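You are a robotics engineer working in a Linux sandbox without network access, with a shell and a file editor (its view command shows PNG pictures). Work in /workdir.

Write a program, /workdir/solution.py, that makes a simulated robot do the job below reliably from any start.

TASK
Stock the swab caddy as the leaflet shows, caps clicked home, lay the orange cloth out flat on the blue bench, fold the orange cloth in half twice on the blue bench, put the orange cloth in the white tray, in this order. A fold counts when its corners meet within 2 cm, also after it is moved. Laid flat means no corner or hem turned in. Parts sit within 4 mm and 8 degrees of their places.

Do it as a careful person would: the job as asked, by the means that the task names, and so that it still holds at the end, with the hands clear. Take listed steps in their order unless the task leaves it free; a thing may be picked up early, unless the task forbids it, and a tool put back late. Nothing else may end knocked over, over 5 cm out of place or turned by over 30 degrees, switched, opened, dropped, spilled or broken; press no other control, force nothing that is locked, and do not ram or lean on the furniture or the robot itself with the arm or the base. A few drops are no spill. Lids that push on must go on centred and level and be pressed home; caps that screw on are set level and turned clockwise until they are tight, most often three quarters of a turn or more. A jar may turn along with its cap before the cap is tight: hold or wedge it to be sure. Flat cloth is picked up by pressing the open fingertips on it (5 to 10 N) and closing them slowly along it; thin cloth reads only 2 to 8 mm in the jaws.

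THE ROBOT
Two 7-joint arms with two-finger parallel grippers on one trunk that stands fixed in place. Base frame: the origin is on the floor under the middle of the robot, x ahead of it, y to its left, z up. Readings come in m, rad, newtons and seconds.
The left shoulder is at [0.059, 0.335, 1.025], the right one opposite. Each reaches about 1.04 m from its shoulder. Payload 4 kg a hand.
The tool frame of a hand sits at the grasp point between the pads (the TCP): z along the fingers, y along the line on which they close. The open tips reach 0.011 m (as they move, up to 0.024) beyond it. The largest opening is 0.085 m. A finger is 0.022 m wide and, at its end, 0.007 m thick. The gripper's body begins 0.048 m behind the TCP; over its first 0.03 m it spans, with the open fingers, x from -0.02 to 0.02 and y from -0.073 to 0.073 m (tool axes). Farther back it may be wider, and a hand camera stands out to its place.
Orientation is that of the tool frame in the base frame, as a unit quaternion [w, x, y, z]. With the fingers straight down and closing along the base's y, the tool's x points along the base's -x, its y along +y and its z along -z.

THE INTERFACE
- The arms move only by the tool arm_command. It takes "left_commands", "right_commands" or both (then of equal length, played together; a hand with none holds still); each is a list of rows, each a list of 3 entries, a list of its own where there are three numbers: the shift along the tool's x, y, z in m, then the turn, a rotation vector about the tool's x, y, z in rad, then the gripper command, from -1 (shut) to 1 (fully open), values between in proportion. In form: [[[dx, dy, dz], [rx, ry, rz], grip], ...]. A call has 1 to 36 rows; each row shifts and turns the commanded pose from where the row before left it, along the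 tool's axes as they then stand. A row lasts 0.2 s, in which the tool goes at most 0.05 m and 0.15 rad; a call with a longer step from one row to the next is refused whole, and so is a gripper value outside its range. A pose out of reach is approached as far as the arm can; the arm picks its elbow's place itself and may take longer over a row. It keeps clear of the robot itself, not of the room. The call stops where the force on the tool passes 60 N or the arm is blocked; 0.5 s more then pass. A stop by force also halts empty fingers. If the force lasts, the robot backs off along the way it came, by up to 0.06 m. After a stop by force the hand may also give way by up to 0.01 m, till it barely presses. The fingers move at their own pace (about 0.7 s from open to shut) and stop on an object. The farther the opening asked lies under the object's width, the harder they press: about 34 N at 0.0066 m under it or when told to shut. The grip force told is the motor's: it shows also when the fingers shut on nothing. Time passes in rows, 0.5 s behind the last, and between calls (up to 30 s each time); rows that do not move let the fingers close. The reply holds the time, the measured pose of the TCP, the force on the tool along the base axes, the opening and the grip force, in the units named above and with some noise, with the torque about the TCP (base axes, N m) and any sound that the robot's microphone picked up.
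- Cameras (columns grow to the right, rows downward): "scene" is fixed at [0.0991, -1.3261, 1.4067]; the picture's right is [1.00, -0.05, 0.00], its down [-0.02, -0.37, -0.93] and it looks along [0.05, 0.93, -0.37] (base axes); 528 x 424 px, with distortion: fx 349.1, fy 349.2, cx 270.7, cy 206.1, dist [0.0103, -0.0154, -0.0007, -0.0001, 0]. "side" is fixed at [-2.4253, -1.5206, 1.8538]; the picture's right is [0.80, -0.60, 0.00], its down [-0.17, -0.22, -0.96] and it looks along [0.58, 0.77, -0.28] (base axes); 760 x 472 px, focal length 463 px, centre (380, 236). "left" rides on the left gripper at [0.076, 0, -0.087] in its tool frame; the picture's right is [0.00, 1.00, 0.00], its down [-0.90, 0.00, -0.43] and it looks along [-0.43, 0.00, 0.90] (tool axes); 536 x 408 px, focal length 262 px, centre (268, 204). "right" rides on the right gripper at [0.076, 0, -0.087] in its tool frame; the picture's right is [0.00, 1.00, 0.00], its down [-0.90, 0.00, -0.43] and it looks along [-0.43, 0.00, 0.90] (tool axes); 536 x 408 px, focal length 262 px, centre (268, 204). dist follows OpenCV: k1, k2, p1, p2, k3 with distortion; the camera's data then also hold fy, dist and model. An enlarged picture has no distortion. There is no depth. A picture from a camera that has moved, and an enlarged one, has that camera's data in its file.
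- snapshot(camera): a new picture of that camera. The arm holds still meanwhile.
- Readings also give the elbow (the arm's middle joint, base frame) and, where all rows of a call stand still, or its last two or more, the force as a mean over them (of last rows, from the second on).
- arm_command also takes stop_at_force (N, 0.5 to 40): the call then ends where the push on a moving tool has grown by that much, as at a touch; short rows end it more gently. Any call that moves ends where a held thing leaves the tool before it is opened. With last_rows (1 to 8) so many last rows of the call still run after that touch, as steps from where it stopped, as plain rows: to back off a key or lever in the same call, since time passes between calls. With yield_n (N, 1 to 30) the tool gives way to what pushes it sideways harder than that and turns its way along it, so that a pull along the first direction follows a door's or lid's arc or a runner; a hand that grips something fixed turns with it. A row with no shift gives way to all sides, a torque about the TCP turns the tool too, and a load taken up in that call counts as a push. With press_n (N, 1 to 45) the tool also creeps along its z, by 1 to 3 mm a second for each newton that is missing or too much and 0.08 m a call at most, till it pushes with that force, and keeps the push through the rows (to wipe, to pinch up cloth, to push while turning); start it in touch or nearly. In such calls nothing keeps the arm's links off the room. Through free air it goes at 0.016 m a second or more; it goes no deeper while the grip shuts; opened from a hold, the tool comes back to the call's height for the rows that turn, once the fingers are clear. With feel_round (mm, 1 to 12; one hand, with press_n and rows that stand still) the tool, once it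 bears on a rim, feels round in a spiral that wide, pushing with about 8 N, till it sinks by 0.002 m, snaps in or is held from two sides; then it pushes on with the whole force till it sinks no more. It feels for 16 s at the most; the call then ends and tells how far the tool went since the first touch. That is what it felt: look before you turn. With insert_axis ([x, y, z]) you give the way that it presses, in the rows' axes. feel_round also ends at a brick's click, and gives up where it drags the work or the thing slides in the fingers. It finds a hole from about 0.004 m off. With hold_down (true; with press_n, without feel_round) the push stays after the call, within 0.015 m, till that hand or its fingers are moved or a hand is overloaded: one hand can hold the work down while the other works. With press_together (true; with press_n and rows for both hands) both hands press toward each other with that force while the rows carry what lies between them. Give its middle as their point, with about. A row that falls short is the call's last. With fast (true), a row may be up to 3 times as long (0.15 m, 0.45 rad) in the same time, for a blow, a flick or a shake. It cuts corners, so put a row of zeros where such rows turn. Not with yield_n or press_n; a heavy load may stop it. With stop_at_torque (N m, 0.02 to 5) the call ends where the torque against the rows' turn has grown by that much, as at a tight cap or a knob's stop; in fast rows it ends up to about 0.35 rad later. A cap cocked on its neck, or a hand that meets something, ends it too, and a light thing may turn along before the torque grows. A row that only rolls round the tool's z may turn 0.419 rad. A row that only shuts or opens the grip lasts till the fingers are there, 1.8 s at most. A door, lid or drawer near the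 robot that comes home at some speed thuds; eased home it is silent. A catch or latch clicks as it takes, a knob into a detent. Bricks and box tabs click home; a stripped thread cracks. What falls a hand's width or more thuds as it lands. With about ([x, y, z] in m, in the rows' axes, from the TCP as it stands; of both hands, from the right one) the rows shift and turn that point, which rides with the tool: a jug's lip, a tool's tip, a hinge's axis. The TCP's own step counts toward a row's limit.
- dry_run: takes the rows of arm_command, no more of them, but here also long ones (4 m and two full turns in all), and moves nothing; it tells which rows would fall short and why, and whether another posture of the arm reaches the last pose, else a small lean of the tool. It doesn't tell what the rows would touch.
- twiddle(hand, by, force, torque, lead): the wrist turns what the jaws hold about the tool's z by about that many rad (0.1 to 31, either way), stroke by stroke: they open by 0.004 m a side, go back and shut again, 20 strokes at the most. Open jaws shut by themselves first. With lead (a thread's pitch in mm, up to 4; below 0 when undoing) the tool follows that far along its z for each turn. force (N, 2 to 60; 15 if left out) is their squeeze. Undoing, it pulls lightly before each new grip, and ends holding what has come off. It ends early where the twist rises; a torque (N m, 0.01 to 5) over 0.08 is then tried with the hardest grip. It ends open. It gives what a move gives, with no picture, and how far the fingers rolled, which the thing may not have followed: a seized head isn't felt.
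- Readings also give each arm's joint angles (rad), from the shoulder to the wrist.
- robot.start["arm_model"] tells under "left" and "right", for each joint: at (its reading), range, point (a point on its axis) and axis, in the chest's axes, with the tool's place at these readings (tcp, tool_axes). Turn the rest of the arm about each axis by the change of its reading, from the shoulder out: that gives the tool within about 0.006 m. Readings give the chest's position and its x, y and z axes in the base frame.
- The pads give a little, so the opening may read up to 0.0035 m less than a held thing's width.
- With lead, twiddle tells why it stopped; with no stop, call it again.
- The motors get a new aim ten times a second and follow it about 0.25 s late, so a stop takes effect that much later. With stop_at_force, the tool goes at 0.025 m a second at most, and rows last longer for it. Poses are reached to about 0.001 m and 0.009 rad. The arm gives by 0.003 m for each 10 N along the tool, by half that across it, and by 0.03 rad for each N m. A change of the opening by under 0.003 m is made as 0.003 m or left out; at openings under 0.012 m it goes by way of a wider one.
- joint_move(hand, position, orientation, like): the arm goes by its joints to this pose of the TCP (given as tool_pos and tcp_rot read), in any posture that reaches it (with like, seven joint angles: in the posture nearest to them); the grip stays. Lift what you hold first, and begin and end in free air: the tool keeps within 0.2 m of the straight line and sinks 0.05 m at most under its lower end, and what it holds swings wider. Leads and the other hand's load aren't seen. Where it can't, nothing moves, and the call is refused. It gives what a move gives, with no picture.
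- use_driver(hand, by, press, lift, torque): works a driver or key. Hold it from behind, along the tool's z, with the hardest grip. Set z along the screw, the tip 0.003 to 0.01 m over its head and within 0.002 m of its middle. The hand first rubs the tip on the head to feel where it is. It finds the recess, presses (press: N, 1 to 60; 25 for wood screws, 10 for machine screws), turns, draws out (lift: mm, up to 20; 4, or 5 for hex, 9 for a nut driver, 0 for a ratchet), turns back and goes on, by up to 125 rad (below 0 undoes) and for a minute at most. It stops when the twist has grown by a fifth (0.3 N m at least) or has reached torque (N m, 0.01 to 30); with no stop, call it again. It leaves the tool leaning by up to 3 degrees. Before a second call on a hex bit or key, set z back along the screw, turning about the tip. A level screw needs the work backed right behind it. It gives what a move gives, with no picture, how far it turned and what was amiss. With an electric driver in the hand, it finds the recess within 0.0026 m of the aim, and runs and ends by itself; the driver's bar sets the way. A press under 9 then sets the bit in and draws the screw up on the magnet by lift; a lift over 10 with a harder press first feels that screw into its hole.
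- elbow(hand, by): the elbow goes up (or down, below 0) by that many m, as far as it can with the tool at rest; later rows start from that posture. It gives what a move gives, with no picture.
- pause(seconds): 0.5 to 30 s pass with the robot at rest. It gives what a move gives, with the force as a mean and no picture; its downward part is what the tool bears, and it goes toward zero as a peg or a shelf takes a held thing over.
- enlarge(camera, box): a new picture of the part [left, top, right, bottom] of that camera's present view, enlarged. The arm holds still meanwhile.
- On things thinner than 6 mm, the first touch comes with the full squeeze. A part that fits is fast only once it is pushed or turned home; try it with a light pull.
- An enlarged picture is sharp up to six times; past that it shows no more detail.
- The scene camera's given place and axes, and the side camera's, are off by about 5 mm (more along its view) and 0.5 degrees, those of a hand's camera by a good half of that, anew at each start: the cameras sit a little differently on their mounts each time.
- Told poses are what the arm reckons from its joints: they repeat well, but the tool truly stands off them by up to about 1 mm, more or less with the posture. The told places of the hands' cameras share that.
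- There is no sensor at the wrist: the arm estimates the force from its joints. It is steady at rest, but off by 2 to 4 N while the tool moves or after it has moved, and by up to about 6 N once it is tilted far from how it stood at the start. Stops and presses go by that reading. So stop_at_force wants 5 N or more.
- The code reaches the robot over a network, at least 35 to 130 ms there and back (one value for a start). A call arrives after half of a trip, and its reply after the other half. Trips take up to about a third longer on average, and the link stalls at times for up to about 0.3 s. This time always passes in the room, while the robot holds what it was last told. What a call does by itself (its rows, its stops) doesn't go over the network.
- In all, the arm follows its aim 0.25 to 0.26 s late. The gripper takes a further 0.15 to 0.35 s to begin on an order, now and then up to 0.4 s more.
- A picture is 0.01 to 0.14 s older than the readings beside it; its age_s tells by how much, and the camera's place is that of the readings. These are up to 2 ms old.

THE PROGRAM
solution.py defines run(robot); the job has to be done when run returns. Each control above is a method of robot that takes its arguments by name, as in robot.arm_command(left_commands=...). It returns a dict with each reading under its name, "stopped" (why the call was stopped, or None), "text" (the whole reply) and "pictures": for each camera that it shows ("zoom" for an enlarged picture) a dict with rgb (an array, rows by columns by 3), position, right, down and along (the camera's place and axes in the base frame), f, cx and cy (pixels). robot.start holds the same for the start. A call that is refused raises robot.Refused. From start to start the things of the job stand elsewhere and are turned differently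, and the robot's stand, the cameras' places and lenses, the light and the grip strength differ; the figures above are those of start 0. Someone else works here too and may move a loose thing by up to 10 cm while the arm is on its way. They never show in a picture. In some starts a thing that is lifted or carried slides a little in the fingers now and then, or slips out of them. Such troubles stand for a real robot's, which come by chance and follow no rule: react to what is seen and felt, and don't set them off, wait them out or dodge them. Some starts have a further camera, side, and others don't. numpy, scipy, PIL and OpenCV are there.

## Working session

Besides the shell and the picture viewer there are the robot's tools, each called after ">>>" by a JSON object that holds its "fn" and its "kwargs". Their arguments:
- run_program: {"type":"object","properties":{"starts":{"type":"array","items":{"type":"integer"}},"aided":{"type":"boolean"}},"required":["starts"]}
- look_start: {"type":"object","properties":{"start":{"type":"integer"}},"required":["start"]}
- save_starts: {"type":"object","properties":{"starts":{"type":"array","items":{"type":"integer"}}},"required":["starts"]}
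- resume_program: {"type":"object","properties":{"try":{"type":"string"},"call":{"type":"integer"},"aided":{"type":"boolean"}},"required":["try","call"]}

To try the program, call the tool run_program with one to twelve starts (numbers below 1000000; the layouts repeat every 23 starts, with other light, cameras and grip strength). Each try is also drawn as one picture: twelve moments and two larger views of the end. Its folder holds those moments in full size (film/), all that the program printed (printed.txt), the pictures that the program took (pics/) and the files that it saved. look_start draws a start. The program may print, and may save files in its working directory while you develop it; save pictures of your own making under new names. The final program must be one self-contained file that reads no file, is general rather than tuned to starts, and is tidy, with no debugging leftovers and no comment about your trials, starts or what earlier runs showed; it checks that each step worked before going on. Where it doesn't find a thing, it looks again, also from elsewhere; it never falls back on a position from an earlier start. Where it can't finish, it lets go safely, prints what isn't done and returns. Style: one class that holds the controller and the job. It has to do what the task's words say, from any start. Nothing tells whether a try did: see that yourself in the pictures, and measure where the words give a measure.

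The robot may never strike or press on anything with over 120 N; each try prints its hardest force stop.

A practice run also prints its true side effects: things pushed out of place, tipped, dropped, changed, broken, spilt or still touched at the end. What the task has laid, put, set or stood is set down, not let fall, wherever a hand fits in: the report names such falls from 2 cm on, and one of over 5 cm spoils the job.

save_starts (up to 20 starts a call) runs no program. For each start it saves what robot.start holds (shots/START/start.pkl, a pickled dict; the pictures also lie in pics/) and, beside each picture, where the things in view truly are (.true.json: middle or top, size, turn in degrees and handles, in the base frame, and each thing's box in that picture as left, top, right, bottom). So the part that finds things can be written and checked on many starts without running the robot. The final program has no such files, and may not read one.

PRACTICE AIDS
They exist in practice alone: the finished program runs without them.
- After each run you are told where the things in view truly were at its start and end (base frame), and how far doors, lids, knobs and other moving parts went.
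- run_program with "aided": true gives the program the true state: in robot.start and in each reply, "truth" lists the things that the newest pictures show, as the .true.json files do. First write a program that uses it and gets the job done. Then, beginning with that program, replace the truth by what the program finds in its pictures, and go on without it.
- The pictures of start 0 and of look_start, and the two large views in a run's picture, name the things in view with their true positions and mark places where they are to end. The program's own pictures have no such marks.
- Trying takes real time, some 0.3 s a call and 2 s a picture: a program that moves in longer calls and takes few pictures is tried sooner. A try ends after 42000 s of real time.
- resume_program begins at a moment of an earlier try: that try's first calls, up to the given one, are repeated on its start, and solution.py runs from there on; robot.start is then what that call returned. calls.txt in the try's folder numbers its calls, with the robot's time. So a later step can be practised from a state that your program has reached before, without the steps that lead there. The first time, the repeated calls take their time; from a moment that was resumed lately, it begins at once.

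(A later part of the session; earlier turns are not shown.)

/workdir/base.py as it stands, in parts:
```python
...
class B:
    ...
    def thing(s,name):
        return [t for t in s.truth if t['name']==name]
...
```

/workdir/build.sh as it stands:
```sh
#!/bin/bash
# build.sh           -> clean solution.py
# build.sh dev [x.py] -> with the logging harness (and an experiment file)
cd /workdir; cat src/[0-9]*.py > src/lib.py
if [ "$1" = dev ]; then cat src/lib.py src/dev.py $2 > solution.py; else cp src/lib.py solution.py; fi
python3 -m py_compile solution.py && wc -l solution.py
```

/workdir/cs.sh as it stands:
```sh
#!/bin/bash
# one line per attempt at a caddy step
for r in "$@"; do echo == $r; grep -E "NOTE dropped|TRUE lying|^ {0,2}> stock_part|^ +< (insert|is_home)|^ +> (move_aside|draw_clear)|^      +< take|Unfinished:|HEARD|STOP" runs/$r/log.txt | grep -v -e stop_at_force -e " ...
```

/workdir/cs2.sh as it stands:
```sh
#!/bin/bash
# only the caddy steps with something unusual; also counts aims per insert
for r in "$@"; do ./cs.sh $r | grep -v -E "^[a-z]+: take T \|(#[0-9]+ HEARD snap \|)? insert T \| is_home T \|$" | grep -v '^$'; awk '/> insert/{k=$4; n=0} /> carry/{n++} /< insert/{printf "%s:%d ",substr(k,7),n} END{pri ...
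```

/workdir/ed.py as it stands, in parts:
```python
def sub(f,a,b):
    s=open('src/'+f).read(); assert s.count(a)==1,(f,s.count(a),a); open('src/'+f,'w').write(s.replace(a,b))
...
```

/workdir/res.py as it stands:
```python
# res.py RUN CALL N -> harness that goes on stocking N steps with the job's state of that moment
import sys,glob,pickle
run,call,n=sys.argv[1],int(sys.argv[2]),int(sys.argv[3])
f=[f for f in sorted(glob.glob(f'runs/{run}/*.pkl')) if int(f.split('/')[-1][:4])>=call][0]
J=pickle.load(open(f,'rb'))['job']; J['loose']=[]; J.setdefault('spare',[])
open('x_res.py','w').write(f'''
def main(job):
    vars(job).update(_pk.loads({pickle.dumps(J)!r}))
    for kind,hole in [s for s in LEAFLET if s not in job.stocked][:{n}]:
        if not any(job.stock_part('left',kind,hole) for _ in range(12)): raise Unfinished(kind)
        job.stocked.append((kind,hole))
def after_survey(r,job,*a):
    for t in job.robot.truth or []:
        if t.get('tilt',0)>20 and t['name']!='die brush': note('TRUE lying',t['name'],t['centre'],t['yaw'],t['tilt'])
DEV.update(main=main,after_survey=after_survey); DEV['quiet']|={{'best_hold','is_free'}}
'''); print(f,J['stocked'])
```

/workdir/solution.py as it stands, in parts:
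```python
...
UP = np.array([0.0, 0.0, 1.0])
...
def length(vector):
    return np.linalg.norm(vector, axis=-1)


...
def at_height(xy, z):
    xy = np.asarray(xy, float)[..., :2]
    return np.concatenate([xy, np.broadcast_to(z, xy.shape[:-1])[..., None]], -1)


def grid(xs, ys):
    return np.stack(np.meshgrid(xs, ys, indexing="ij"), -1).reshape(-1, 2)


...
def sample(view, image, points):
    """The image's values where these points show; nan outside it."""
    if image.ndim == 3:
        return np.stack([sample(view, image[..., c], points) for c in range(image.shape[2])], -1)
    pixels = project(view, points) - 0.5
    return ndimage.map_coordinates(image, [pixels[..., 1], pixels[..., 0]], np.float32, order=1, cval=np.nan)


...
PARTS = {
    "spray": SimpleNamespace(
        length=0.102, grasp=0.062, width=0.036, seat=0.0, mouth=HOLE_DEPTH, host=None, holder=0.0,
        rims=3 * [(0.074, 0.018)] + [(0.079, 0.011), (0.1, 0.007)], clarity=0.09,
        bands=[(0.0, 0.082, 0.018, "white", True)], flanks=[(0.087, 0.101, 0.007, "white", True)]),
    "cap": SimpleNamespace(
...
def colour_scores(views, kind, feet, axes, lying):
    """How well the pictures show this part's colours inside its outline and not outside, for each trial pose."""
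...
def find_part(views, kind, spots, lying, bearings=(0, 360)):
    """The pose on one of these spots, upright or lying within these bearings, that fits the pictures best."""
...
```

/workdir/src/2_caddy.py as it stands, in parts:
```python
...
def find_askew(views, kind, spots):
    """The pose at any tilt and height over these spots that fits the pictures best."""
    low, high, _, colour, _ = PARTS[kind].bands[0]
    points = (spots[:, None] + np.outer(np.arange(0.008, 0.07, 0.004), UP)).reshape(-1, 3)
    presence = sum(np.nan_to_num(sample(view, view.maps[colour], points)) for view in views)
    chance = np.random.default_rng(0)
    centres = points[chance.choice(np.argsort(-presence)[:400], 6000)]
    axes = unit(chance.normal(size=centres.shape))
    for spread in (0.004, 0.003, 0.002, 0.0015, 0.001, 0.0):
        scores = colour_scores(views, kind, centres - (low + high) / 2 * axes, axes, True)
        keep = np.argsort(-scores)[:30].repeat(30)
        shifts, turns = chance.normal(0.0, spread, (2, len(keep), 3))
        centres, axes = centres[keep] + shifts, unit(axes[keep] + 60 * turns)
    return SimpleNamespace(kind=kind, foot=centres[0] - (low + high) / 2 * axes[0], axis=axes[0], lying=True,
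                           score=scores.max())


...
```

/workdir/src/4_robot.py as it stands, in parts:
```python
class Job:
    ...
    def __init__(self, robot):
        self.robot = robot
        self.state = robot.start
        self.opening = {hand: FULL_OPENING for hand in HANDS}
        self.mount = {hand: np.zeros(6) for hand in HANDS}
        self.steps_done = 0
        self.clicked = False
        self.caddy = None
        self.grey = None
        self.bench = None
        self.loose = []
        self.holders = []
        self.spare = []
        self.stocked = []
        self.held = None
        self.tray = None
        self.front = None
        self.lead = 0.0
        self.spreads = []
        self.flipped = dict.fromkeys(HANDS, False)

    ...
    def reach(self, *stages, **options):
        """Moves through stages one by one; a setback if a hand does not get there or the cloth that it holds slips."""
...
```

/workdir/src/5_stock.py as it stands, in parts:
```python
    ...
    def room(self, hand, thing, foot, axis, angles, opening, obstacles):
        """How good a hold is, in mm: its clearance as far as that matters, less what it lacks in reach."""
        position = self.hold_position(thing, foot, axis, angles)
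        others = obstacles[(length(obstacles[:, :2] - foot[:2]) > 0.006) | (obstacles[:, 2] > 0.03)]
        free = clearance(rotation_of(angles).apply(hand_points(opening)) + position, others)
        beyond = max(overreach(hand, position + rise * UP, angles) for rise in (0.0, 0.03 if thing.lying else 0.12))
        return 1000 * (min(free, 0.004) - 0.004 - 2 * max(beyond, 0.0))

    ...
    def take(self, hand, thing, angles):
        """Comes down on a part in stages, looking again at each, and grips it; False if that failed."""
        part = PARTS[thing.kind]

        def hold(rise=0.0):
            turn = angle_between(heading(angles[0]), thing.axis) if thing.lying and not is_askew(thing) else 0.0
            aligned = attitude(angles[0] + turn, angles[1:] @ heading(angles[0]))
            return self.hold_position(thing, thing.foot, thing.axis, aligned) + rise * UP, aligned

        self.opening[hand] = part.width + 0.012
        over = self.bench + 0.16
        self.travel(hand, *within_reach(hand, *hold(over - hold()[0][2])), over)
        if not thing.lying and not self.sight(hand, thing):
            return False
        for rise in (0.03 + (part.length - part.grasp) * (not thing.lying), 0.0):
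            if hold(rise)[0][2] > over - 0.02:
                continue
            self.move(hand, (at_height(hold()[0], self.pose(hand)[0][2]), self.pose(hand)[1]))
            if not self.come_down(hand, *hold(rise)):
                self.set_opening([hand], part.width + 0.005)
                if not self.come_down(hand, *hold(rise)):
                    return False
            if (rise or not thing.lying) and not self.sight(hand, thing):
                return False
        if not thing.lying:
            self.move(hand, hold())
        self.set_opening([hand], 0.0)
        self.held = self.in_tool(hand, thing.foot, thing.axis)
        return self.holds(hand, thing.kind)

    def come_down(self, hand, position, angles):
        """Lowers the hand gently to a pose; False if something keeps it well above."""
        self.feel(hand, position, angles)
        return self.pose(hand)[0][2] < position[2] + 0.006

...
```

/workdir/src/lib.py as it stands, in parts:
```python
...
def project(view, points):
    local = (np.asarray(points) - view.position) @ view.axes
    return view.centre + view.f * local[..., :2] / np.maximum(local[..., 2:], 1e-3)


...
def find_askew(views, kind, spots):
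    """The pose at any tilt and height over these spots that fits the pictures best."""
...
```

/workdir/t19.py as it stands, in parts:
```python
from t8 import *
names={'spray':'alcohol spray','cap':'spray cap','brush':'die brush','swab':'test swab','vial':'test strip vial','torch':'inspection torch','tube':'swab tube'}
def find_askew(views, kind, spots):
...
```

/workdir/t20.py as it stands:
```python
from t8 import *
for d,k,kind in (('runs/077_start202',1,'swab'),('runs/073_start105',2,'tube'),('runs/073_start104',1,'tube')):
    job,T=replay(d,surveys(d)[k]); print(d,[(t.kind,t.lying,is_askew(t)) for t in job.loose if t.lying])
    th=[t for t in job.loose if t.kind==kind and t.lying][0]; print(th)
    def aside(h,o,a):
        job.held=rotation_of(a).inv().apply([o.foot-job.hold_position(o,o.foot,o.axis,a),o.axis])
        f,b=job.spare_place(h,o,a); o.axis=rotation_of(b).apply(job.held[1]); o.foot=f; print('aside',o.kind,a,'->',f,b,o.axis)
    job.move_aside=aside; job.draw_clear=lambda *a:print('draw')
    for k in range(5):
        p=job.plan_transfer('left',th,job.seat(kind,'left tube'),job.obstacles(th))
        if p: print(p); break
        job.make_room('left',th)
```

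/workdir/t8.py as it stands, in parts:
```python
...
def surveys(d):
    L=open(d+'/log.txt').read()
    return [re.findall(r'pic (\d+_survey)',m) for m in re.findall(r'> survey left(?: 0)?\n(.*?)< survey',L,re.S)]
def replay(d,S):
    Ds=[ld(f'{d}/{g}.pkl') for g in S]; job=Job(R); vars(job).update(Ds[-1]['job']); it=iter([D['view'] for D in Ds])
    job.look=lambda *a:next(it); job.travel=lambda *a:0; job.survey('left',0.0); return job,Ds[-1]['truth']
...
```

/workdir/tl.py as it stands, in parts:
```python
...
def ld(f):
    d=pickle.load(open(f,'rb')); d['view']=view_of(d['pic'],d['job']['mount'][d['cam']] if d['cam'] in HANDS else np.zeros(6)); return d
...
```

```bash
cd /workdir && cat src/dev.py x_cl.py x1.py x_drop.py x_fail.py
```

```text
# ======================= development harness =======================
import pickle as _pk, sys as _sys, time as _time, functools as _ft, traceback as _tb
np.set_printoptions(precision=4, suppress=True, linewidth=200)
_LOG = open('log.txt', 'w', buffering=1)
_STACK = []
def _fmt(v):
    if isinstance(v, SimpleNamespace):
        if hasattr(v, 'rgb'): return '<view>'
        return '{' + ' '.join(f'{k}={_fmt(x)}' for k, x in vars(v).items()) + '}'
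    if isinstance(v, np.ndarray): return np.array2string(v, precision=4).replace('\n', '') if v.size < 13 else f'<{v.shape}>'
    if isinstance(v, (tuple, list)): return '(' + ', '.join(map(_fmt, v)) + ')' if len(v) < 13 else f'<{len(v)} items>'
    if isinstance(v, dict): return '<pic>' if 'rgb' in v else '{' + ' '.join(f'{k}:{_fmt(x)}' for k, x in v.items()) + '}'
    if isinstance(v, (float, np.floating)): return f'{v:.4g}'
    if callable(v): return '<f>'
    return str(v)
def note(*a): print('  ' * len(_STACK) + ' '.join(map(_fmt, a)), file=_LOG)
class _Proxy:
    def __init__(s, robot): s._r = robot; s.start = robot.start; s.Refused = robot.Refused; s.n = DEV.get('first', 0); s.truth = robot.start.get('truth'); s.job = None
    def __getattr__(s, name):
        def call(**k):
            r = getattr(s._r, name)(**k); s.n += 1
            if r.get('truth'): s.truth = r['truth']
            if name in ('snapshot', 'enlarge'):
                p = r['pictures']['zoom' if name == 'enlarge' else k['camera']]; tag = '%04d_%s' % (s.n, _STACK[-1] if _STACK else 'top')
                _pk.dump(dict(pic=p, truth=r.get('truth'), cam=k['camera'], job={a: b for a, b in vars(s.job).items() if a != 'robot' and a != 'state'}, state={a: b for a, b in s.job.state.items() if a != 'pictures'}), open(tag + '.pkl', 'wb'))
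                note('#%d' % s.n, 'pic', tag); DEV.get('on_pic', lambda *a: 0)(s, r)
            elif name != 'pause' and 'time' in r:
                hs = [h for h in HANDS if h + '_commands' in k or k.get('hand') == h]
                note('#%d' % s.n, 't%.1f' % r['time'], *['%s %s F%s op %.4f' % (h[0], r[h + '_tool_pos'], r[h + '_force'], r[h + '_opening']) for h in hs],
                     *['%s=%s' % (a, _fmt(b)) for a, b in k.items() if a in ('stop_at_force', 'press_n', 'feel_round')], ('STOP ' + r['stopped'][:70]) if r['stopped'] else '', ('HEARD ' + str(r['heard'])) if r.get('heard') else '', *['SHORT ' + l[:6] + l[l.find('(row'):][:110] for l in r['text'].split('\n') if 'out of reach' in l or 'fell short' in l], *(['Q' + str(np.round(r[h + '_joint angles'], 1)) for h in hs] if DEV.get('joints') else []))
            return r
        return call
def _trace(f, name):
    @_ft.wraps(f)
    def g(*a, **k):
        note('>', name, *[x for x in a if not isinstance(x, Job)]); _STACK.append(name)
        try: r = f(*a, **k)
        finally: _STACK.pop()
        note('<', name, r); DEV.get('after_' + name, lambda *a: 0)(r, *a); return r
    return g
def _trace1(f, name):
    def g(*a, **k):
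        r = f(*a, **k); note('=', name, [x for x in a if isinstance(x, (str, bool))], r); return r
    return g
DEV = {}
def _install():
    quiet = {'pose', 'row', 'play', 'move', 'move_both', 'shift', 'feel', 'travel', 'set_opening', 'look', 'seat', 'obstacles', 'hold_position', 'room', 'holds', 'note_grip', 'tell_colours', 'cloth_mask', 'cloth_outline', 'has_cloth', 'park','lane','fingertips','abreast','plan_pair', 'pinch_angles', 'run', '__init__'} | DEV.get('quiet', set())
    for n, f in list(vars(Job).items()):
        if callable(f) and n not in quiet: setattr(Job, n, _trace(f, n))
    for n in ['fit_caddy', 'find_part', 'find_rim', 'find_held'] + DEV.get('loud', []): globals()[n] = _trace1(globals()[n], n)
def run(robot):
    _install(); p = _Proxy(robot); job = Job(p); p.job = job
    try: DEV.get('main', Job.run)(job)
    except Exception:
        note(_tb.format_exc())
def C(job, tag='', snap=None):
    if snap: job.robot.snapshot(camera=snap)
    for t in job.robot.truth or []:
        if t['name']=='orange cloth':
            note('TRUE',tag,str(np.round(np.array(t['own_corners'])*1000-[0,0,740]).astype(int).tolist()).replace(' ',''),'open',t['lies_open'],'top',round(t['top_z']*1000-740), {k:v for k,v in t.items() if k not in ('name','centre','corners','top_z','own_corners','lies_open','box')} or '')
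            return np.array(t['own_corners'])
def adopt(job):
    for h in HANDS: job.opening[h]=job.state[h+'_opening'] if job.state[h+'_grip_force']<5 else 0.0
    job.bench=0.74
def shot(job,hand,target,radius,tag):
    _STACK.append(tag); v=job.look(hand,np.array(target),radius); _STACK.pop(); return C(job,tag)
def pairs(c,P):
    note('PAIRS',*['%.0f/%.0f'%(1000*length((c[i]-c[j])[:2]),1000*length(c[i]-c[j])) for i,j in P])
def sides(job,c,tag,ks):
    job.park(*HANDS)
    for k in ks:
        h='right' if c[k][1]<0 else 'left'; a=attitude(-40*SIDE[h],50); tg=at_height(c[k],0.75)
        job.move(h,within_reach(h,viewpoint(tg,a,0.3,130),a)); shot(job,h,tg,0.06,tag); job.park(h)
def pretend(job,stocked=True):
    job.bench=0.74; job.caddy=np.array([.81,.29,.782,0.]); job.stocked=list(LEAFLET) if stocked else []; job.holders=[(np.array([-0.21,-0.086]),0.076),(np.array([-0.21,-0.032]),0.076)]
def after_see(o,job):
    c=C(job,'seen')
    if c is not None and o is not None and has_shape(o,2): pairs(c,ALL)
    if o is not None:
        b=fit_corners(o); note('NOTE area %.3f'%(area_of(o)/0.09),'sides',np.round(1000*length(b-np.roll(b,-1,0))),'gaps',np.round([1000*length(o-q).min() for q in b]),'front %.3f lane %.3f'%(job.front,job.lane()))
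DEV.update(after_see_cloth=after_see)
DEV.update(after_see_beside=lambda o,job,h: C(job,'beside'), quiet={'splay','overview','beyond_tray','do_cloth','jaw','reach','draw','lift','note_tray','release'})
ALL=[(0,1),(2,3),(0,3),(1,2),(0,2),(1,3)]
def sc(job,tag,box=[350,165,450,265]):
    _STACK.append(tag); job.robot.enlarge(camera='scene',box=box); _STACK.pop(); return C(job,tag)

_Sb=Setback.__init__
def _sb(self,*a): note('NOTE Setback',*a); _Sb(self,*a)
Setback.__init__=_sb
IDS={(0.5101, 0.1865, 1.0454, 0.4216, -0.1838, 1.0893): 0, (0.5081, 0.192, 1.0263, 0.4986, -0.2157, 1.0568): 1, (0.4884, 0.2381, 1.0351, 0.4951, -0.2249, 1.0229): 2, (0.3061, 0.5735, 1.1005, 0.499, -0.215, 1.0318): 3, (0.5261, 0.2808, 1.0385, 0.4893, -0.2364, 1.042): 4, (0.4816, 0.2514, 1.0156, 0.5088, -0.1908, 1.0381): 5, (0.4861, 0.243, 1.0594, 0.4345, -0.1501, 1.0552): 6, (0.3941, 0.6636, 1.0091, 0.5035, -0.2037, 1.0389): 7, (0.3974, 0.6621, 1.0046, 0.4277, -0.1688, 1.1019): 8, (0.4955, 0.2249, 1.0406, 0.4908, -0.2336, 1.0464): 9, (0.5017, 0.2082, 1.026, 0.4361, -0.1441, 1.0892): 10, (0.3979, 0.6606, 1.0113, 0.4348, -0.1499, 1.0968): 11, (0.5142, 0.1761, 1.0363, 0.5181, -0.1644, 1.0109): 12, (0.5093, 0.1905, 1.0414, 0.4242, -0.1774, 1.0872): 13, (0.307, 0.5763, 1.0956, 0.4311, -0.159, 1.0645): 14, (0.3087, 0.574, 1.0751, 0.4944, -0.2261, 1.0462): 15, (0.4263, 0.171, 1.0967, 0.4306, -0.1607, 1.0721): 16, (0.4841, 0.2458, 1.0231, 0.4274, -0.1703, 1.0811): 17, (0.3978, 0.6614, 1.0033, 0.5035, -0.2052, 1.0534): 18, (0.3974, 0.662, 1.0116, 0.4274, -0.1701, 1.1001): 19, (0.3101, 0.5728, 1.0569, 0.5165, -0.1694, 1.0205): 20, (0.4953, 0.2233, 1.0289, 0.4266, -0.1717, 1.0628): 21, (0.3064, 0.5764, 1.0611, 0.5076, -0.1949, 1.0124): 22}
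_ID=[]
def ID(job):
    return IDS[min(IDS,key=lambda k:length(np.subtract(k,job.robot.start['left_tool_pos']+job.robot.start['right_tool_pos'])))]
DROPS={k:{} for k in range(-1,23)}
FAIL={6:('put',['left','right']),12:('after0',),13:('fold1',['left']),14:('fold0',['left','right'])}
DEV['quiet']|={'over_tray','way_into_tray','come_down'}

_carry=Job.carry
def carry(job,hand,thing,foot,angles):
    share=DROPS.get(ID(job),{}).pop(thing.kind,None)
    if share is None: return _carry(job,hand,thing,foot,angles)
    here,now=job.pose(hand); position=foot-rotation_of(angles).apply(job.held[0]); z=max(here[2]+0.07,position[2])
    job.move(hand,(at_height(here,z),now),(at_height(here+share*(position-here),z),now+share*(angles-now)),step=0.025)
    job.opening[hand]=PARTS[thing.kind].width+0.006; job.play({hand:[job.row(hand)]*4}); job.set_opening([hand],0.0)
    note('NOTE dropped',thing.kind)
    return False
Job.carry=carry
def after_survey(r,job,*a):
    for t in job.robot.truth or []:
        if t.get('tilt',0)>20: note('TRUE lying',t['name'],t['centre'],t['yaw'],t['tilt'])
    for th in job.loose:
        if th.lying: note('NOTE found',th.kind,th.foot+PARTS[th.kind].length/2*th.axis,round(bearing(th.axis)),th.score)
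def main(job):
    if ID(job) in DROPS: job.stock_caddy(); job.park(*HANDS)
    else: pretend(job,False); adopt(job); job.do_cloth(); job.park(*HANDS)
DEV.update(main=main,after_survey=after_survey); DEV['quiet']|={'best_hold','is_free'}
PH=[None]
_fold,_put,_draw,_shape=Job.fold,Job.put_away,Job.draw,has_shape
def fold(job,o,n):
    PH[0]='fold%d'%n; r=_fold(job,o,n); PH[0]='after%d'%n; PH.append(job); return r
def put(job,o): PH[0]='put'; return _put(job,o)
def draw(job,chord,*points,**k):
    f=FAIL.get(ID(job))
    if f and f[0]==PH[0]:
        del FAIL[ID(job)]; _draw(job,chord,*points[:2],**k); job.set_opening(f[1],0.03); job.play({h:[job.row(h)]*3 for h in f[1]}); job.set_opening(f[1],0.0); raise Setback('made to slip')
    return _draw(job,chord,*points,**k)
_lf=Job.shake_out
def has_shape(o,n,slack=0.0):
    if len(PH)>1 and FAIL.get(ID(PH[1]),[0])[0]==PH[0]: return False
    return _shape(o,n,slack)
def shake(job,o):
    if str(PH[0]).startswith('after'): FAIL.pop(ID(job),None)
    return _lf(job,o)
Job.fold,Job.put_away,Job.draw,Job.shake_out=fold,put,draw,shake
```

```bash
cd /workdir && cat t8.py && cat > t21.py <<'E'
from t8 import *
names={'spray':'alcohol spray','cap':'spray cap','brush':'die brush','swab':'test swab','vial':'test strip vial','torch':'inspection torch','tube':'swab tube'}
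_fl=lib.find_loose; OUT=[]
def inv(views,kind,spots):
    feet=spots+PARTS[kind].length*UP
    low,high,_,colour,_=PARTS[kind].bands[0]
    pres=sum(np.nan_to_num(sample(v,v.maps[colour],feet-(low+high)/2*UP)) for v in views)
    feet=feet[np.argsort(-pres)[:600]]
    s=colour_scores(views,kind,feet,np.tile(-UP,(len(feet),1)),True)
    feet=feet[s.argmax()]+at_height(grid(*[np.arange(-0.003,0.0031,0.001)]*2),0.0)
    s=colour_scores(views,kind,feet,np.tile(-UP,(len(feet),1)),True)
    return feet[s.argmax()],s.max()
def fl(views,kind,spots):
    u,l=[lib.find_part(views,kind,spots,x) for x in (False,True)]
    OUT.append((kind,u,l,lib.find_askew(views,kind,spots),inv(views,kind,spots)))
    return _fl(views,kind,spots)
lib.find_loose=fl
for d,k in (('runs/077_start202',1),('runs/077_start202',2),('runs/073_start105',2),('runs/073_start104',1)):
    OUT.clear(); job,T=replay(d,surveys(d)[k]); print(d,[(t['name'],t['centre'],t['tilt']) for t in T if t.get('tilt',0)>10])
    for kind,u,l,a,(f,s) in OUT: print('  %-6s up %.2f ly %.2f askew %.2f (tilt %.0f) inv %.2f'%(kind,u.score,l.score,a.score,np.degrees(np.arccos(a.axis[2])),s),f)
E
./build.sh >/dev/null; cp old/solution_076.py solution.py; python3 t21.py
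```

```text
from tl import *
import re, lib
class R: start={}
def surveys(d):
    L=open(d+'/log.txt').read()
    return [re.findall(r'pic (\d+_survey)',m) for m in re.findall(r'> survey left(?: 0)?\n(.*?)< survey',L,re.S)]
def replay(d,S):
    Ds=[ld(f'{d}/{g}.pkl') for g in S]; job=Job(R); vars(job).update(Ds[-1]['job']); it=iter([D['view'] for D in Ds])
    job.look=lambda *a:next(it); job.travel=lambda *a:0; job.survey('left',0.0); return job,Ds[-1]['truth']
def sights(d,kind):
    L=open(d+'/log.txt').read()
    for m in re.finditer(r'> sight left \{kind=(%s) foot=\[(.*?)\] axis=\[(.*?)\] lying=True.*\n.*pic (\S+)'%kind,L):
        D=ld(f'{d}/{m[4]}.pkl'); job=Job(R); vars(job).update(D['job']); job.look=lambda *a:D['view']
        th=SimpleNamespace(kind=m[1],foot=np.fromstring(m[2],sep=' '),axis=np.fromstring(m[3],sep=' '),lying=True)
        out=[]; fp=lib.find_part; lib.find_part=lambda *a:(out.append(fp(*a)),out[-1])[1]; job.sight('left',th); lib.find_part=fp
        yield m[4][:4],out[0]
show=lambda th:(np.round(1000*(th.foot+PARTS[th.kind].length/2*th.axis)[:2]).astype(int).tolist(),th.lying and round(bearing(th.axis)),round(float(th.score),2))
if __name__=='__main__':
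  d='runs/069_start0'
  for r in (0.0134,0.0168):
    PARTS['torch'].flanks=[(0.068,0.084,r,'black',False)]; print(r)
    for S in surveys(d)[1:7:2]: print([show(t) for t in replay(d,S)[0].loose if t.kind=='torch'],end=' ')
    print(); print([(n,show(t)) for n,t in list(sights(d,'torch'))[:8]])
runs/077_start202 [('die brush', [0.689, 0.188, 0.754], 90), ('test swab', [0.688, 0.344, 0.786], 180)]
  spray  up 0.75 ly 0.45 askew 0.68 (tilt 166) inv 0.56 [0.689 0.383 0.85 ]
  cap    up 0.85 ly 0.71 askew 0.95 (tilt 162) inv 0.66 [0.687 0.312 0.777]
  brush  up 0.36 ly 0.92 askew 0.93 (tilt 93) inv 0.42 [0.518 0.384 0.841]
  swab   up 0.97 ly 0.39 askew 0.74 (tilt 2) inv 0.34 [0.69  0.346 0.824]
  swab   up 0.18 ly 0.32 askew 0.48 (tilt 118) inv 0.34 [0.69  0.346 0.824]
  vial   up 0.32 ly 0.17 askew 0.36 (tilt 2) inv 0.23 [0.731 0.323 0.804]
  torch  up 0.70 ly 0.39 askew 0.41 (tilt 85) inv 0.43 [0.686 0.249 0.833]
runs/077_start202 [('die brush', [0.689, 0.188, 0.754], 90), ('test swab', [0.688, 0.344, 0.786], 180)]
  spray  up 0.79 ly 0.47 askew 0.72 (tilt 168) inv 0.61 [0.684 0.378 0.85 ]
  cap    up 0.80 ly 0.69 askew 0.91 (tilt 157) inv 0.63 [0.686 0.314 0.777]
  brush  up 0.36 ly 0.94 askew 0.95 (tilt 92) inv 0.39 [0.517 0.382 0.841]
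  swab   up 0.19 ly 0.31 askew 0.47 (tilt 118) inv 0.36 [0.689 0.346 0.824]
  vial   up 0.33 ly 0.18 askew 0.36 (tilt 5) inv 0.24 [0.73  0.323 0.804]
  torch  up 0.68 ly 0.37 askew 0.54 (tilt 1) inv 0.38 [0.685 0.249 0.833]
runs/073_start105 [('swab tube', [0.567, 0.368, 0.765], 118), ('die brush', [0.689, 0.19, 0.754], 90)]
  spray  up 0.80 ly 0.48 askew 0.69 (tilt 168) inv 0.58 [0.686 0.377 0.849]
  cap    up 0.87 ly 0.71 askew 0.96 (tilt 166) inv 0.67 [0.688 0.312 0.776]
  brush  up 0.38 ly 0.91 askew 0.92 (tilt 94) inv 0.39 [0.518 0.362 0.84 ]
  swab   up 0.97 ly 0.47 askew 0.81 (tilt 166) inv 0.41 [0.588 0.218 0.823]
  swab   up 0.97 ly 0.42 askew 0.74 (tilt 5) inv 0.25 [0.593 0.144 0.815]
  vial   up 0.81 ly 0.27 askew 0.82 (tilt 3) inv 0.23 [0.732 0.322 0.803]
  torch  up 0.67 ly 0.36 askew 0.51 (tilt 4) inv 0.41 [0.686 0.249 0.832]
  tube   up 0.34 ly 0.41 askew 0.75 (tilt 119) inv 0.45 [0.542 0.363 0.814]
runs/073_start104 [('swab tube', [0.557, 0.353, 0.756], 102), ('die brush', [0.689, 0.19, 0.754], 90)]
  spray  up 0.81 ly 0.47 askew 0.72 (tilt 170) inv 0.58 [0.686 0.378 0.85 ]
  cap    up 0.86 ly 0.72 askew 0.95 (tilt 167) inv 0.63 [0.687 0.314 0.777]
  brush  up 0.34 ly 0.92 askew 0.95 (tilt 91) inv 0.45 [0.521 0.366 0.841]
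  swab   up 0.98 ly 0.46 askew 0.80 (tilt 173) inv 0.39 [0.588 0.219 0.824]
  swab   up 0.98 ly 0.42 askew 0.74 (tilt 8) inv 0.25 [0.593 0.147 0.816]
  vial   up 0.79 ly 0.27 askew 0.79 (tilt 2) inv 0.20 [0.732 0.324 0.804]
  torch  up 0.69 ly 0.39 askew 0.39 (tilt 86) inv 0.41 [0.685 0.251 0.833]
  tube   up 0.84 ly 0.61 askew 0.76 (tilt 104) inv 0.53 [0.532 0.361 0.815]
  tube   up 0.30 ly 0.59 askew 0.71 (tilt 106) inv 0.53 [0.532 0.361 0.815]
```

```bash
cd /workdir && cat sh.py | head -30; python3 - <<'E'
from t8 import *
d='runs/077_start202'; S=surveys(d)[1]; print(S)
ims=[]
for g in S:
    D=ld(f'{d}/{g}.pkl'); v=D['view']; c=project(v,np.array([0.688,0.344,0.786])).astype(int)
    h=90; im=v.rgb[max(c[1]-h,0):c[1]+h,max(c[0]-h,0):c[0]+h]; ims.append(cv2.resize(im,(540,540),interpolation=cv2.INTER_CUBIC))
cv2.imwrite('v/m.png',np.hstack(ims)[...,::-1])
E
```

```text
import sys; from tl import *
run=sys.argv[1]; cols=int(sys.argv[2]); sc=float(sys.argv[3]); fs=sorted(glob.glob(f'runs/{run}*/*.pkl'))
if len(sys.argv)>4: fs=[f for f in fs if int(sys.argv[4])<=int(f.split('/')[-1][:4])<=int(sys.argv[5])]
if len(sys.argv)>6: fs=[f for f in fs if any(k in f.split('/')[-1] for k in sys.argv[6].split(','))]
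ims=[]
for f in fs:
    d=ld(f); v=d['view']; im=v.rgb
    if 'see_cloth' in f or 'sight_corner' in f or 'see_beside' in f:
        o=outline_of(v,hide_caddy(v,orange_mask(v.rgb)),0.742)
        if o is not None: im=draw_corners(v,o,find_corners(o),truth=d['truth'])
    ims.append(label(im[:260] if 'see_cloth' in f or 'see_beside' in f else im,f.split('_start')[1][:-4]))
sheet(ims,cols,sc)
['0122_survey', '0125_survey', '0128_survey']
```

View /workdir/v/m.png

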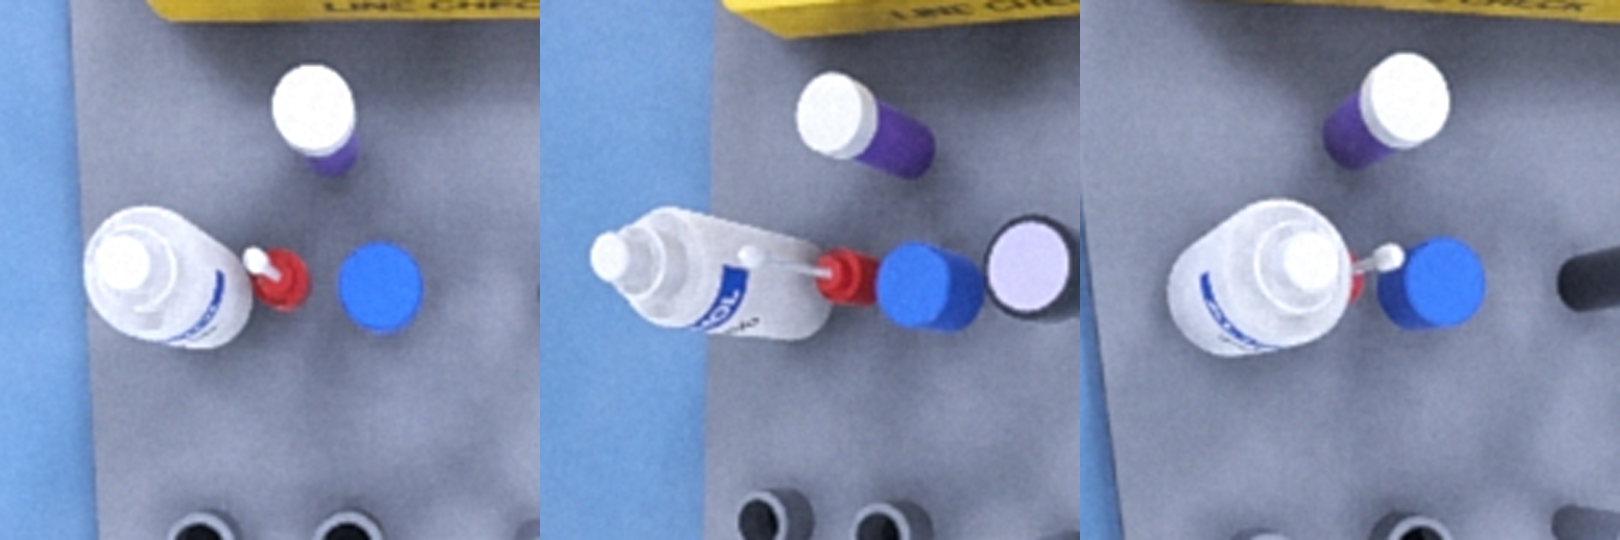

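```bash
cd /workdir && cmp solution.py old/solution_076.py; python3 - <<'E'
from ed import *
sub('2_caddy.py','''    return SimpleNamespace(kind=kind, foot=centres[0] - (low + high) / 2 * axes[0], axis=axes[0], lying=True,
                           score=scores.max())
''','''    on_its_cap = kind == "swab" and axes[0, 2] < -0.3
    axis = -UP if on_its_cap else axes[0]
    return SimpleNamespace(kind=kind, foot=centres[0] - (low + high) / 2 * axis, axis=axis, lying=True,
                           score=scores.max())
''')
sub('4_robot.py','''        self.spare = []
''','''        self.spare = []
        self.blocked = []
''')
sub('5_stock.py','''        """How good a hold is, in mm: its clearance as far as that matters, less what it lacks in reach."""
''','''        """How good a hold is, in mm: its clearance as far as that matters, less what it lacks in reach.

        A hold that has been blocked twice counts as having no room."""
        if sum(length(foot - where) < 0.005 and length(angles - how) < 25 for where, how in self.blocked) > 1:
            return -20.0
''')
sub('5_stock.py','''                if not self.come_down(hand, *hold(rise)):
                    return False
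            if (rise''','''                if not self.come_down(hand, *hold(rise)):
                    self.blocked.append((thing.foot, angles))
                    return False
            if (rise''')
E
./build.sh; cp old/solution_076.py solution.py; sed -i "s/J.setdefault('spare',\[\])/J.setdefault('spare',[]); J['blocked']=[]/" res.py; python3 t20.py
```

```text
1824 solution.py
runs/077_start202 [('brush', True, np.False_), ('swab', True, np.True_)]
namespace(kind='swab', foot=array([0.689, 0.339, 0.847]), axis=array([-0., -0., -1.]), lying=True, score=np.float64(0.47914285336073253))
aside swab [75.     9.059 33.807] -> [0.608 0.539 0.777] [ 90.  -0. -30.] [-0.    -0.906 -0.423]
aside swab [-90.   0. -20.] -> [0.608 0.576 0.749] [-90.   0. -45.] [-0. -1.  0.]
(array([-90.,   0.,   9.]), array([ 0.552, 80.996,  0.78 ]))
runs/073_start105 [('brush', True, np.False_), ('tube', True, np.True_)]
namespace(kind='tube', foot=array([0.6  , 0.376, 0.787]), axis=array([-0.845, -0.22 , -0.488]), lying=True, score=np.float64(0.7501770579025809))
aside tube [15.    19.319  5.176] -> [0.654 0.478 0.748] [  0.367 -10.     -0.064] [-1.    -0.     0.014]
(array([-180.,    9.,    0.]), array([49.993, 52.074, 62.043]))
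runs/073_start104 [('brush', True, np.False_), ('tube', True, np.True_)]
namespace(kind='tube', foot=array([0.593, 0.341, 0.768]), axis=array([-0.921,  0.274, -0.277]), lying=True, score=np.float64(0.7089093668557962))
aside tube [-15.     19.319  -5.176] -> [0.654 0.48  0.75 ] [1.533 4.998 0.134] [-1.     0.    -0.019]
(array([-180.,    9.,    0.]), array([-49.893,  52.182, -61.952]))
```

```bash
cd /workdir && python3 - <<'E'
from ed import *
sub('2_caddy.py','''    on_its_cap = kind == "swab" and axes[0, 2] < -0.3
    axis = -UP if on_its_cap else axes[0]
    return SimpleNamespace(kind=kind, foot=centres[0] - (low + high) / 2 * axis, axis=axis, lying=True,
                           score=scores.max())
''','''    foot, axis = centres[0] - (low + high) / 2 * axes[0], axes[0]
    if kind == "swab" and axis[2] < -0.3:
        feet, axis = spots + PARTS[kind].length * UP, -UP
        foot = feet[colour_scores(views, kind, feet, np.tile(axis, (len(feet), 1)), True).argmax()]
    return SimpleNamespace(kind=kind, foot=foot, axis=axis, lying=True, score=scores.max())
''')
sub('2_caddy.py','''    """The pose at any tilt and height over these spots that fits the pictures best."""
''','''    """The pose at any tilt and height over these spots that fits the pictures best.

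    A swab whose stick points upward is taken to stand on its cap."""
''')
E
./build.sh; python3 t20.py | head -8; python3 res.py 077_start202 119 2 && ./build.sh dev "x_cl.py x_res.py"
```

```text
1827 solution.py
runs/077_start202 [('brush', True, np.False_), ('swab', True, np.True_)]
namespace(kind='swab', foot=array([0.689, 0.345, 0.824]), axis=array([-0., -0., -1.]), lying=True, score=np.float64(0.47914285336073253))
aside spray [-45.     14.142 -14.142] -> [0.688 0.478 0.74 ] [ 0. 20.  0.] [0. 0. 1.]
aside swab [-75.      9.059 -33.807] -> [0.588 0.539 0.777] [ 90.  -0. -30.] [-0.    -0.906 -0.423]
aside swab [-90.   0. -20.] -> [0.588 0.575 0.749] [-90.   0. -45.] [ 0. -1.  0.]
(array([-90.,  -0.,   9.]), array([ 0.552, 80.996,  0.78 ]))
runs/073_start105 [('brush', True, np.False_), ('tube', True, np.True_)]
namespace(kind='tube', foot=array([0.6  , 0.376, 0.787]), axis=array([-0.845, -0.22 , -0.488]), lying=True, score=np.float64(0.7501770579025809))
runs/077_start202/0119_is_home.pkl [('tube', 'left tube'), ('tube', 'right tube')]
1932 solution.py
```

>>> {"fn": "resume_program", "kwargs": {"try": "077_start202", "call": 119, "aided": true}}

```text
start 202: the program ran to its end; ended at 355 s after 139 calls; force stops 0; side effects: none; picture: runs/079_start202/film.png
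truly, at the start (base frame, m): alcohol spray middle [0.685, 0.375, 0.799], turned -90.0 degrees; swab tube middle [0.6, 0.375, 0.785], turned -90.0 degrees; swab tube middle [0.6, 0.325, 0.785], turned -90.0 degrees; inspection torch middle [0.685, 0.25, 0.79], turned -90.0 degrees; die brush middle [0.689, 0.19, 0.754], turned -90.0 degrees; test strip vial middle [0.733, 0.33, 0.776], turned -90.0 degrees; spray cap middle [0.685, 0.312, 0.762], turned -90.0 degrees; test swab middle [0.599, 0.258, 0.786], turned -90.0 degrees; test swab middle [0.602, 0.204, 0.786], turned -90.0 degrees; orange cloth middle [0.745, -0.081, 0.76], its own corners [[0.823, -0.037, 0.741], [0.801, -0.12, 0.741], [0.777, -0.111, 0.785], [0.708, 0.019, 0.741]], 24% lying open; blue bench top [0.81, 0.05, 0.74], turned -90.0 degrees; white tray top [0.66, -0.36, 0.744], turned -107.0 degrees; cloth tray middle [0.66, -0.36, 0.752], turned -107.0 degrees; caddy board middle [0.71, 0.29, 0.769], turned -90.0 degrees; swab caddy middle [0.81, 0.29, 0.765], turned -90.0 degrees
truly, at the end (base frame, m): alcohol spray middle [0.688, 0.478, 0.791], turned -45.0 degrees; swab tube middle [0.823, 0.306, 0.791], turned -88.0 degrees; swab tube middle [0.824, 0.26, 0.791], turned -89.0 degrees; inspection torch middle [0.685, 0.248, 0.79], turned -89.0 degrees; die brush middle [0.689, 0.188, 0.754], turned -90.0 degrees; test strip vial middle [0.732, 0.328, 0.776], turned -89.0 degrees; spray cap middle [0.685, 0.31, 0.762], turned -89.0 degrees; test swab middle [0.823, 0.306, 0.811], turned -169.0 degrees; test swab middle [0.824, 0.26, 0.811], turned -90.0 degrees; orange cloth middle [0.745, -0.081, 0.76], its own corners [[0.823, -0.037, 0.741], [0.801, -0.12, 0.741], [0.777, -0.111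, 0.785], [0.708, 0.019, 0.741]], 24% lying open; blue bench top [0.81, 0.05, 0.74], turned -90.0 degrees; white tray top [0.66, -0.36, 0.744], turned -107.0 degrees; swab caddy middle [0.809, 0.289, 0.765], turned -89.0 degrees; caddy board middle [0.71, 0.288, 0.769], turned -89.0 degrees; caddy leaflet middle [0.99, 0.384, 0.873], turned -89.0 degrees; cloth tray middle [0.66, -0.36, 0.752], turned -107.0 degrees
truly, parts that move: pink mailer front wall turns from 90 (shut) to 0 (open) degrees: 0 at the start, 0 to 0 on the way, 0 at the end
```

```bash
cd /workdir && ./cs.sh 079_start202; python3 res.py 073_start105 139 2 && ./build.sh dev "x_cl.py x_res.py"; ./cs2.sh 073_start105 | head -20; ./cs2.sh 072_start0 066_start3 | cut -c1-260
```

```text
== 079_start202

swab: test swab (0.688, 0.344, 0.786) 113 180 | move_aside spray 0.684 0.373 F | take T |
swab: test swab (0.688, 0.344, 0.786) 113 180 | move_aside swab 0.688 0.343 T | take T |
swab: test swab (0.587, 0.515, 0.749) 179 90 | insert T | is_home T |#102 HEARD snap | insert T | is_home T |
swab:#133 HEARD snap | insert T | is_home T |
runs/073_start105/0139_is_home.pkl []
1932 solution.py
== 073_start105
tube: take T | insert F | is_home F |
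tube:
tube:8 tube:2 
== 072_start0
tube: insert T | is_home T |
tube: insert T | is_home T |
swab:#106 HEARD thud | NOTE dropped swab | insert F | is_home F |
swab: test swab (0.666, 0.31, 0.757) -158 90 | move_aside swab 0.680 0.272 T | take T |
swab: test swab (0.669, 0.06, 0.749) 180 90 |#166 HEARD snap | insert T | is_home T |
swab:#196 HEARD snap | insert T | is_home T |
spray: insert T | is_home T |
cap:#239 HEARD thud | NOTE dropped cap | insert F | is_home F |
cap: spray cap (0.622, 0.362, 0.761) -17 90 | draw_clear cap 0.626 0.375 T |
cap: spray cap (0.624, 0.361, 0.762) -18 90 | insert F |
cap: spray cap (0.624, 0.364, 0.761) -18 90 | insert F |
cap: spray cap (0.624, 0.366, 0.761) -21 90 | insert F |
cap: spray cap (0.625, 0.368, 0.761) -23 90 | insert F |
cap: spray cap (0.626, 0.37, 0.761) -23 90 | draw_clear cap 0.633 0.382 T |
cap: spray cap (0.625, 0.369, 0.762) -25 90 | draw_clear cap 0.630 0.382 T |
cap: spray cap (0.637, 0.397, 0.762) -75 180 | insert F |
cap: spray cap (0.637, 0.396, 0.762) -75 180 | insert F |
cap: spray cap (0.639, 0.397, 0.762) -77 180 |#862 STOP stopped in row 7 (left hand): the held thing the tool; the c | insert F | is_home F |
cap: spray cap (0.639, 0.396, 0.762) -79 180 | insert F |<run_path>.Unfinished: the cap is not home in the caddy |
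tube:1 tube:1 swab:1 swab:1 swab:1 spray:1 cap:1 cap:8 cap:8 cap:8 cap:8 cap:8 cap:8 cap:1 cap:8 
== 066_start3
tube: insert T | is_home T |
tube: insert T | is_home T |
swab:#105 STOP stopped in row 5 (left hand): the held thing the tool; the c | NOTE dropped swab | insert F | is_home T |
swab:#135 HEARD snap | insert T | is_home T |
spray: insert T | is_home T |
cap: NOTE dropped cap | insert F | is_home F |
cap: spray cap (0.678, 0.359, 0.762) -148 180 | insert F |
cap: spray cap (0.677, 0.359, 0.762) -147 180 | insert F |
cap: spray cap (0.678, 0.358, 0.762) -147 180 | insert F |
cap: spray cap (0.678, 0.357, 0.762) -148 180 | insert F |
cap: spray cap (0.679, 0.356, 0.762) -147 180 | insert F |
cap: spray cap (0.68, 0.355, 0.762) -147 180 | insert F |
cap: spray cap (0.68, 0.355, 0.762) -147 180 | insert F |
cap: spray cap (0.681, 0.354, 0.762) -146 180 | insert F |
cap: spray cap (0.682, 0.354, 0.762) -147 180 | insert F |<run_path>.Unfinished: the cap is not home in the caddy |
tube:1 tube:1 swab:1 swab:1 spray:1 cap:1 cap:8 cap:8 cap:8 cap:8 cap:8 cap:8 cap:8 cap:8 cap:8 
```

>>> {"fn": "resume_program", "kwargs": {"try": "073_start105", "call": 139, "aided": true}}

```text
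start 105: the program ran to its end; ended at 299 s after 80 calls; force stops 0; side effects: none; picture: runs/080_start105/film.png
truly, at the start (base frame, m): alcohol spray middle [0.685, 0.375, 0.799], turned -90.0 degrees; swab tube middle [0.6, 0.375, 0.785], turned -90.0 degrees; swab tube middle [0.6, 0.325, 0.785], turned -90.0 degrees; inspection torch middle [0.685, 0.25, 0.79], turned -90.0 degrees; die brush middle [0.689, 0.19, 0.754], turned -90.0 degrees; test strip vial middle [0.733, 0.33, 0.776], turned -90.0 degrees; test swab middle [0.6, 0.257, 0.786], turned -90.0 degrees; test swab middle [0.603, 0.204, 0.786], turned -90.0 degrees; orange cloth middle [0.745, -0.082, 0.76], its own corners [[0.823, -0.037, 0.741], [0.801, -0.12, 0.741], [0.777, -0.111, 0.785], [0.708, 0.019, 0.741]], 24% lying open; blue bench top [0.81, 0.05, 0.74], turned -90.0 degrees; white tray top [0.664, -0.369, 0.744], turned -94.0 degrees; cloth tray middle [0.664, -0.369, 0.752], turned -94.0 degrees
truly, at the end (base frame, m): alcohol spray middle [0.686, 0.375, 0.799], turned -90.0 degrees; swab tube middle [0.825, 0.305, 0.791], turned 152.0 degrees; swab tube middle [0.825, 0.259, 0.791], turned -90.0 degrees; inspection torch middle [0.686, 0.25, 0.79], turned -90.0 degrees; die brush middle [0.689, 0.19, 0.754], turned -90.0 degrees; test strip vial middle [0.734, 0.33, 0.776], turned -90.0 degrees; orange cloth middle [0.745, -0.082, 0.76], its own corners [[0.823, -0.037, 0.741], [0.801, -0.12, 0.741], [0.777, -0.111, 0.785], [0.708, 0.019, 0.741]], 24% lying open; blue bench top [0.81, 0.05, 0.74], turned -90.0 degrees; white tray top [0.664, -0.369, 0.744], turned -94.0 degrees; swab caddy middle [0.811, 0.29, 0.765], turned -90.0 degrees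; caddy board middle [0.711, 0.29, 0.769], turned -90.0 degrees; caddy leaflet middle [0.979, 0.406, 0.873], turned -91.0 degrees; cloth tray middle [0.664, -0.369, 0.752], turned -94.0 degrees; pink mailer left inner wall middle [0.785, 0.323, 0.501], turned to 0.0 degrees (shut 90.0, open 0.0); pink mailer middle [0.785, 0.137, 0.501], turned -90.0 degrees; pink mailer back wall middle [0.871, 0.137, 0.501], turned to -0.0 degrees (shut 90.0, open 0.0)
truly, parts that move: pink mailer left inner wall turns from 90 (shut) to 0 (open) degrees: 0 at the start, 0 to 0 on the way, 0 at the end; pink mailer back wall turns from 90 (shut) to 0 (open) degrees: -0 at the start, -0 to -0 on the way, -0 at the end
```

```bash
cd /workdir && ./cs.sh 080_start105; grep -n -E "NOTE dropped cap|TRUE lying spray cap|pic [0-9]+_is_home" runs/066_start3/log.txt | sed -n 5,9p; grep -E "TRUE lying spray cap|pic [0-9]+_survey" runs/072_start0/log.txt | sed -E 's/ +/ /g' | grep -B3 -m1 " 180$"
```

```text
== 080_start105

tube: swab tube (0.567, 0.368, 0.765) -69 119 | move_aside tube 0.601 0.377 T | take T |
tube: swab tube (0.634, 0.482, 0.748) -91 90 | insert T | is_home T |
tube: insert T | is_home T |
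327:      #163 pic 0163_is_home
362:        NOTE dropped cap
371:      #184 pic 0184_is_home
397:      TRUE lying spray cap (0.678, 0.359, 0.762) -148 180
602:      TRUE lying spray cap (0.677, 0.359, 0.762) -147 180
 #630 pic 0630_survey
 #633 pic 0633_survey
 #636 pic 0636_survey
 TRUE lying spray cap (0.637, 0.397, 0.762) -75 180
```

```bash
cd /workdir && grep -n -B8 "#630 pic" runs/072_start0/log.txt | cut -c1-150; python3 res.py 072_start0 627 1 && ./build.sh dev "x_cl.py x_res.py"
```

```text
1264-        #627 t1465.7 l [0.6449, 0.4205, 0.9203] F[-1.5, 0.5, -0.2] op 0.0000  
1265-      < draw_clear None
1266-    < make_room None
1267-  < stock_part False
1268-  > stock_part left cap spray
1269-    > locate left cap
1270-      > survey left 0
1271-        #628 t1469.3 l [0.6018, 0.2929, 1.0548] F[-0.1, -0.3, 0.3] op 0.0852  
1272:        #630 pic 0630_survey
runs/072_start0/0630_survey.pkl [('tube', 'left tube'), ('tube', 'right tube'), ('swab', 'left tube'), ('swab', 'right tube'), ('spray', 'spray')]
1932 solution.py
```

>>> {"fn": "resume_program", "kwargs": {"try": "072_start0", "call": 627, "aided": true}}

```text
start 0: the program ran to its end; ended at 1743 s after 211 calls; force stops 0; side effects: none; picture: runs/081_start0/film.png
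truly, at the start (base frame, m): alcohol spray middle [0.685, 0.375, 0.799], turned -90.0 degrees; swab tube middle [0.6, 0.375, 0.785], turned -90.0 degrees; swab tube middle [0.6, 0.325, 0.785], turned -90.0 degrees; inspection torch middle [0.685, 0.25, 0.79], turned -90.0 degrees; die brush middle [0.689, 0.19, 0.754], turned -90.0 degrees; test strip vial middle [0.733, 0.33, 0.776], turned -90.0 degrees; spray cap middle [0.685, 0.312, 0.762], turned -90.0 degrees; test swab middle [0.599, 0.258, 0.786], turned -90.0 degrees; test swab middle [0.602, 0.204, 0.786], turned -90.0 degrees; orange cloth middle [0.745, -0.081, 0.76], its own corners [[0.823, -0.037, 0.741], [0.801, -0.12, 0.741], [0.777, -0.109, 0.786], [0.709, 0.019, 0.741]], 24% lying open; blue bench top [0.81, 0.05, 0.74], turned -90.0 degrees; white tray top [0.756, -0.316, 0.744], turned -116.0 degrees; caddy board middle [0.71, 0.29, 0.769], turned -90.0 degrees; swab caddy middle [0.81, 0.29, 0.765], turned -90.0 degrees
truly, at the end (base frame, m): alcohol spray middle [0.813, 0.36, 0.805], turned -106.0 degrees; swab tube middle [0.826, 0.308, 0.791], turned -90.0 degrees; swab tube middle [0.825, 0.262, 0.791], turned -92.0 degrees; inspection torch middle [0.686, 0.253, 0.79], turned -91.0 degrees; die brush middle [0.688, 0.194, 0.754], turned -91.0 degrees; test strip vial middle [0.735, 0.333, 0.776], turned -91.0 degrees; spray cap middle [0.636, 0.502, 0.754], turned 0.0 degrees; test swab middle [0.826, 0.308, 0.811], turned 44.0 degrees; test swab middle [0.825, 0.262, 0.811], turned -97.0 degrees; orange cloth middle [0.745, -0.081, 0.76], its own corners [[0.823, -0.037, 0.741], [0.801, -0.12, 0.741], [0.777, -0.109, 0.786], [0.709, 0.019, 0.741]], 24% lying open; blue bench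 top [0.81, 0.05, 0.74], turned -90.0 degrees; white tray top [0.756, -0.316, 0.744], turned -116.0 degrees; caddy board middle [0.711, 0.293, 0.769], turned -91.0 degrees; swab caddy middle [0.812, 0.292, 0.765], turned -91.0 degrees; cloth tray middle [0.756, -0.316, 0.752], turned -116.0 degrees; caddy leaflet middle [1.007, 0.407, 0.873], turned -89.0 degrees
truly, parts that move: pink mailer left inner wall turns from 90 (shut) to 0 (open) degrees: 0 at the start, 0 to 0 on the way, 0 at the end; pink mailer left outer wall turns from 90 (shut) to 0 (open) degrees: -0 at the start, -0 to -0 on the way, -0 at the end; pink mailer back wall turns from 90 (shut) to 0 (open) degrees: -0 at the start, -0 to -0 on the way, -0 at the end
```

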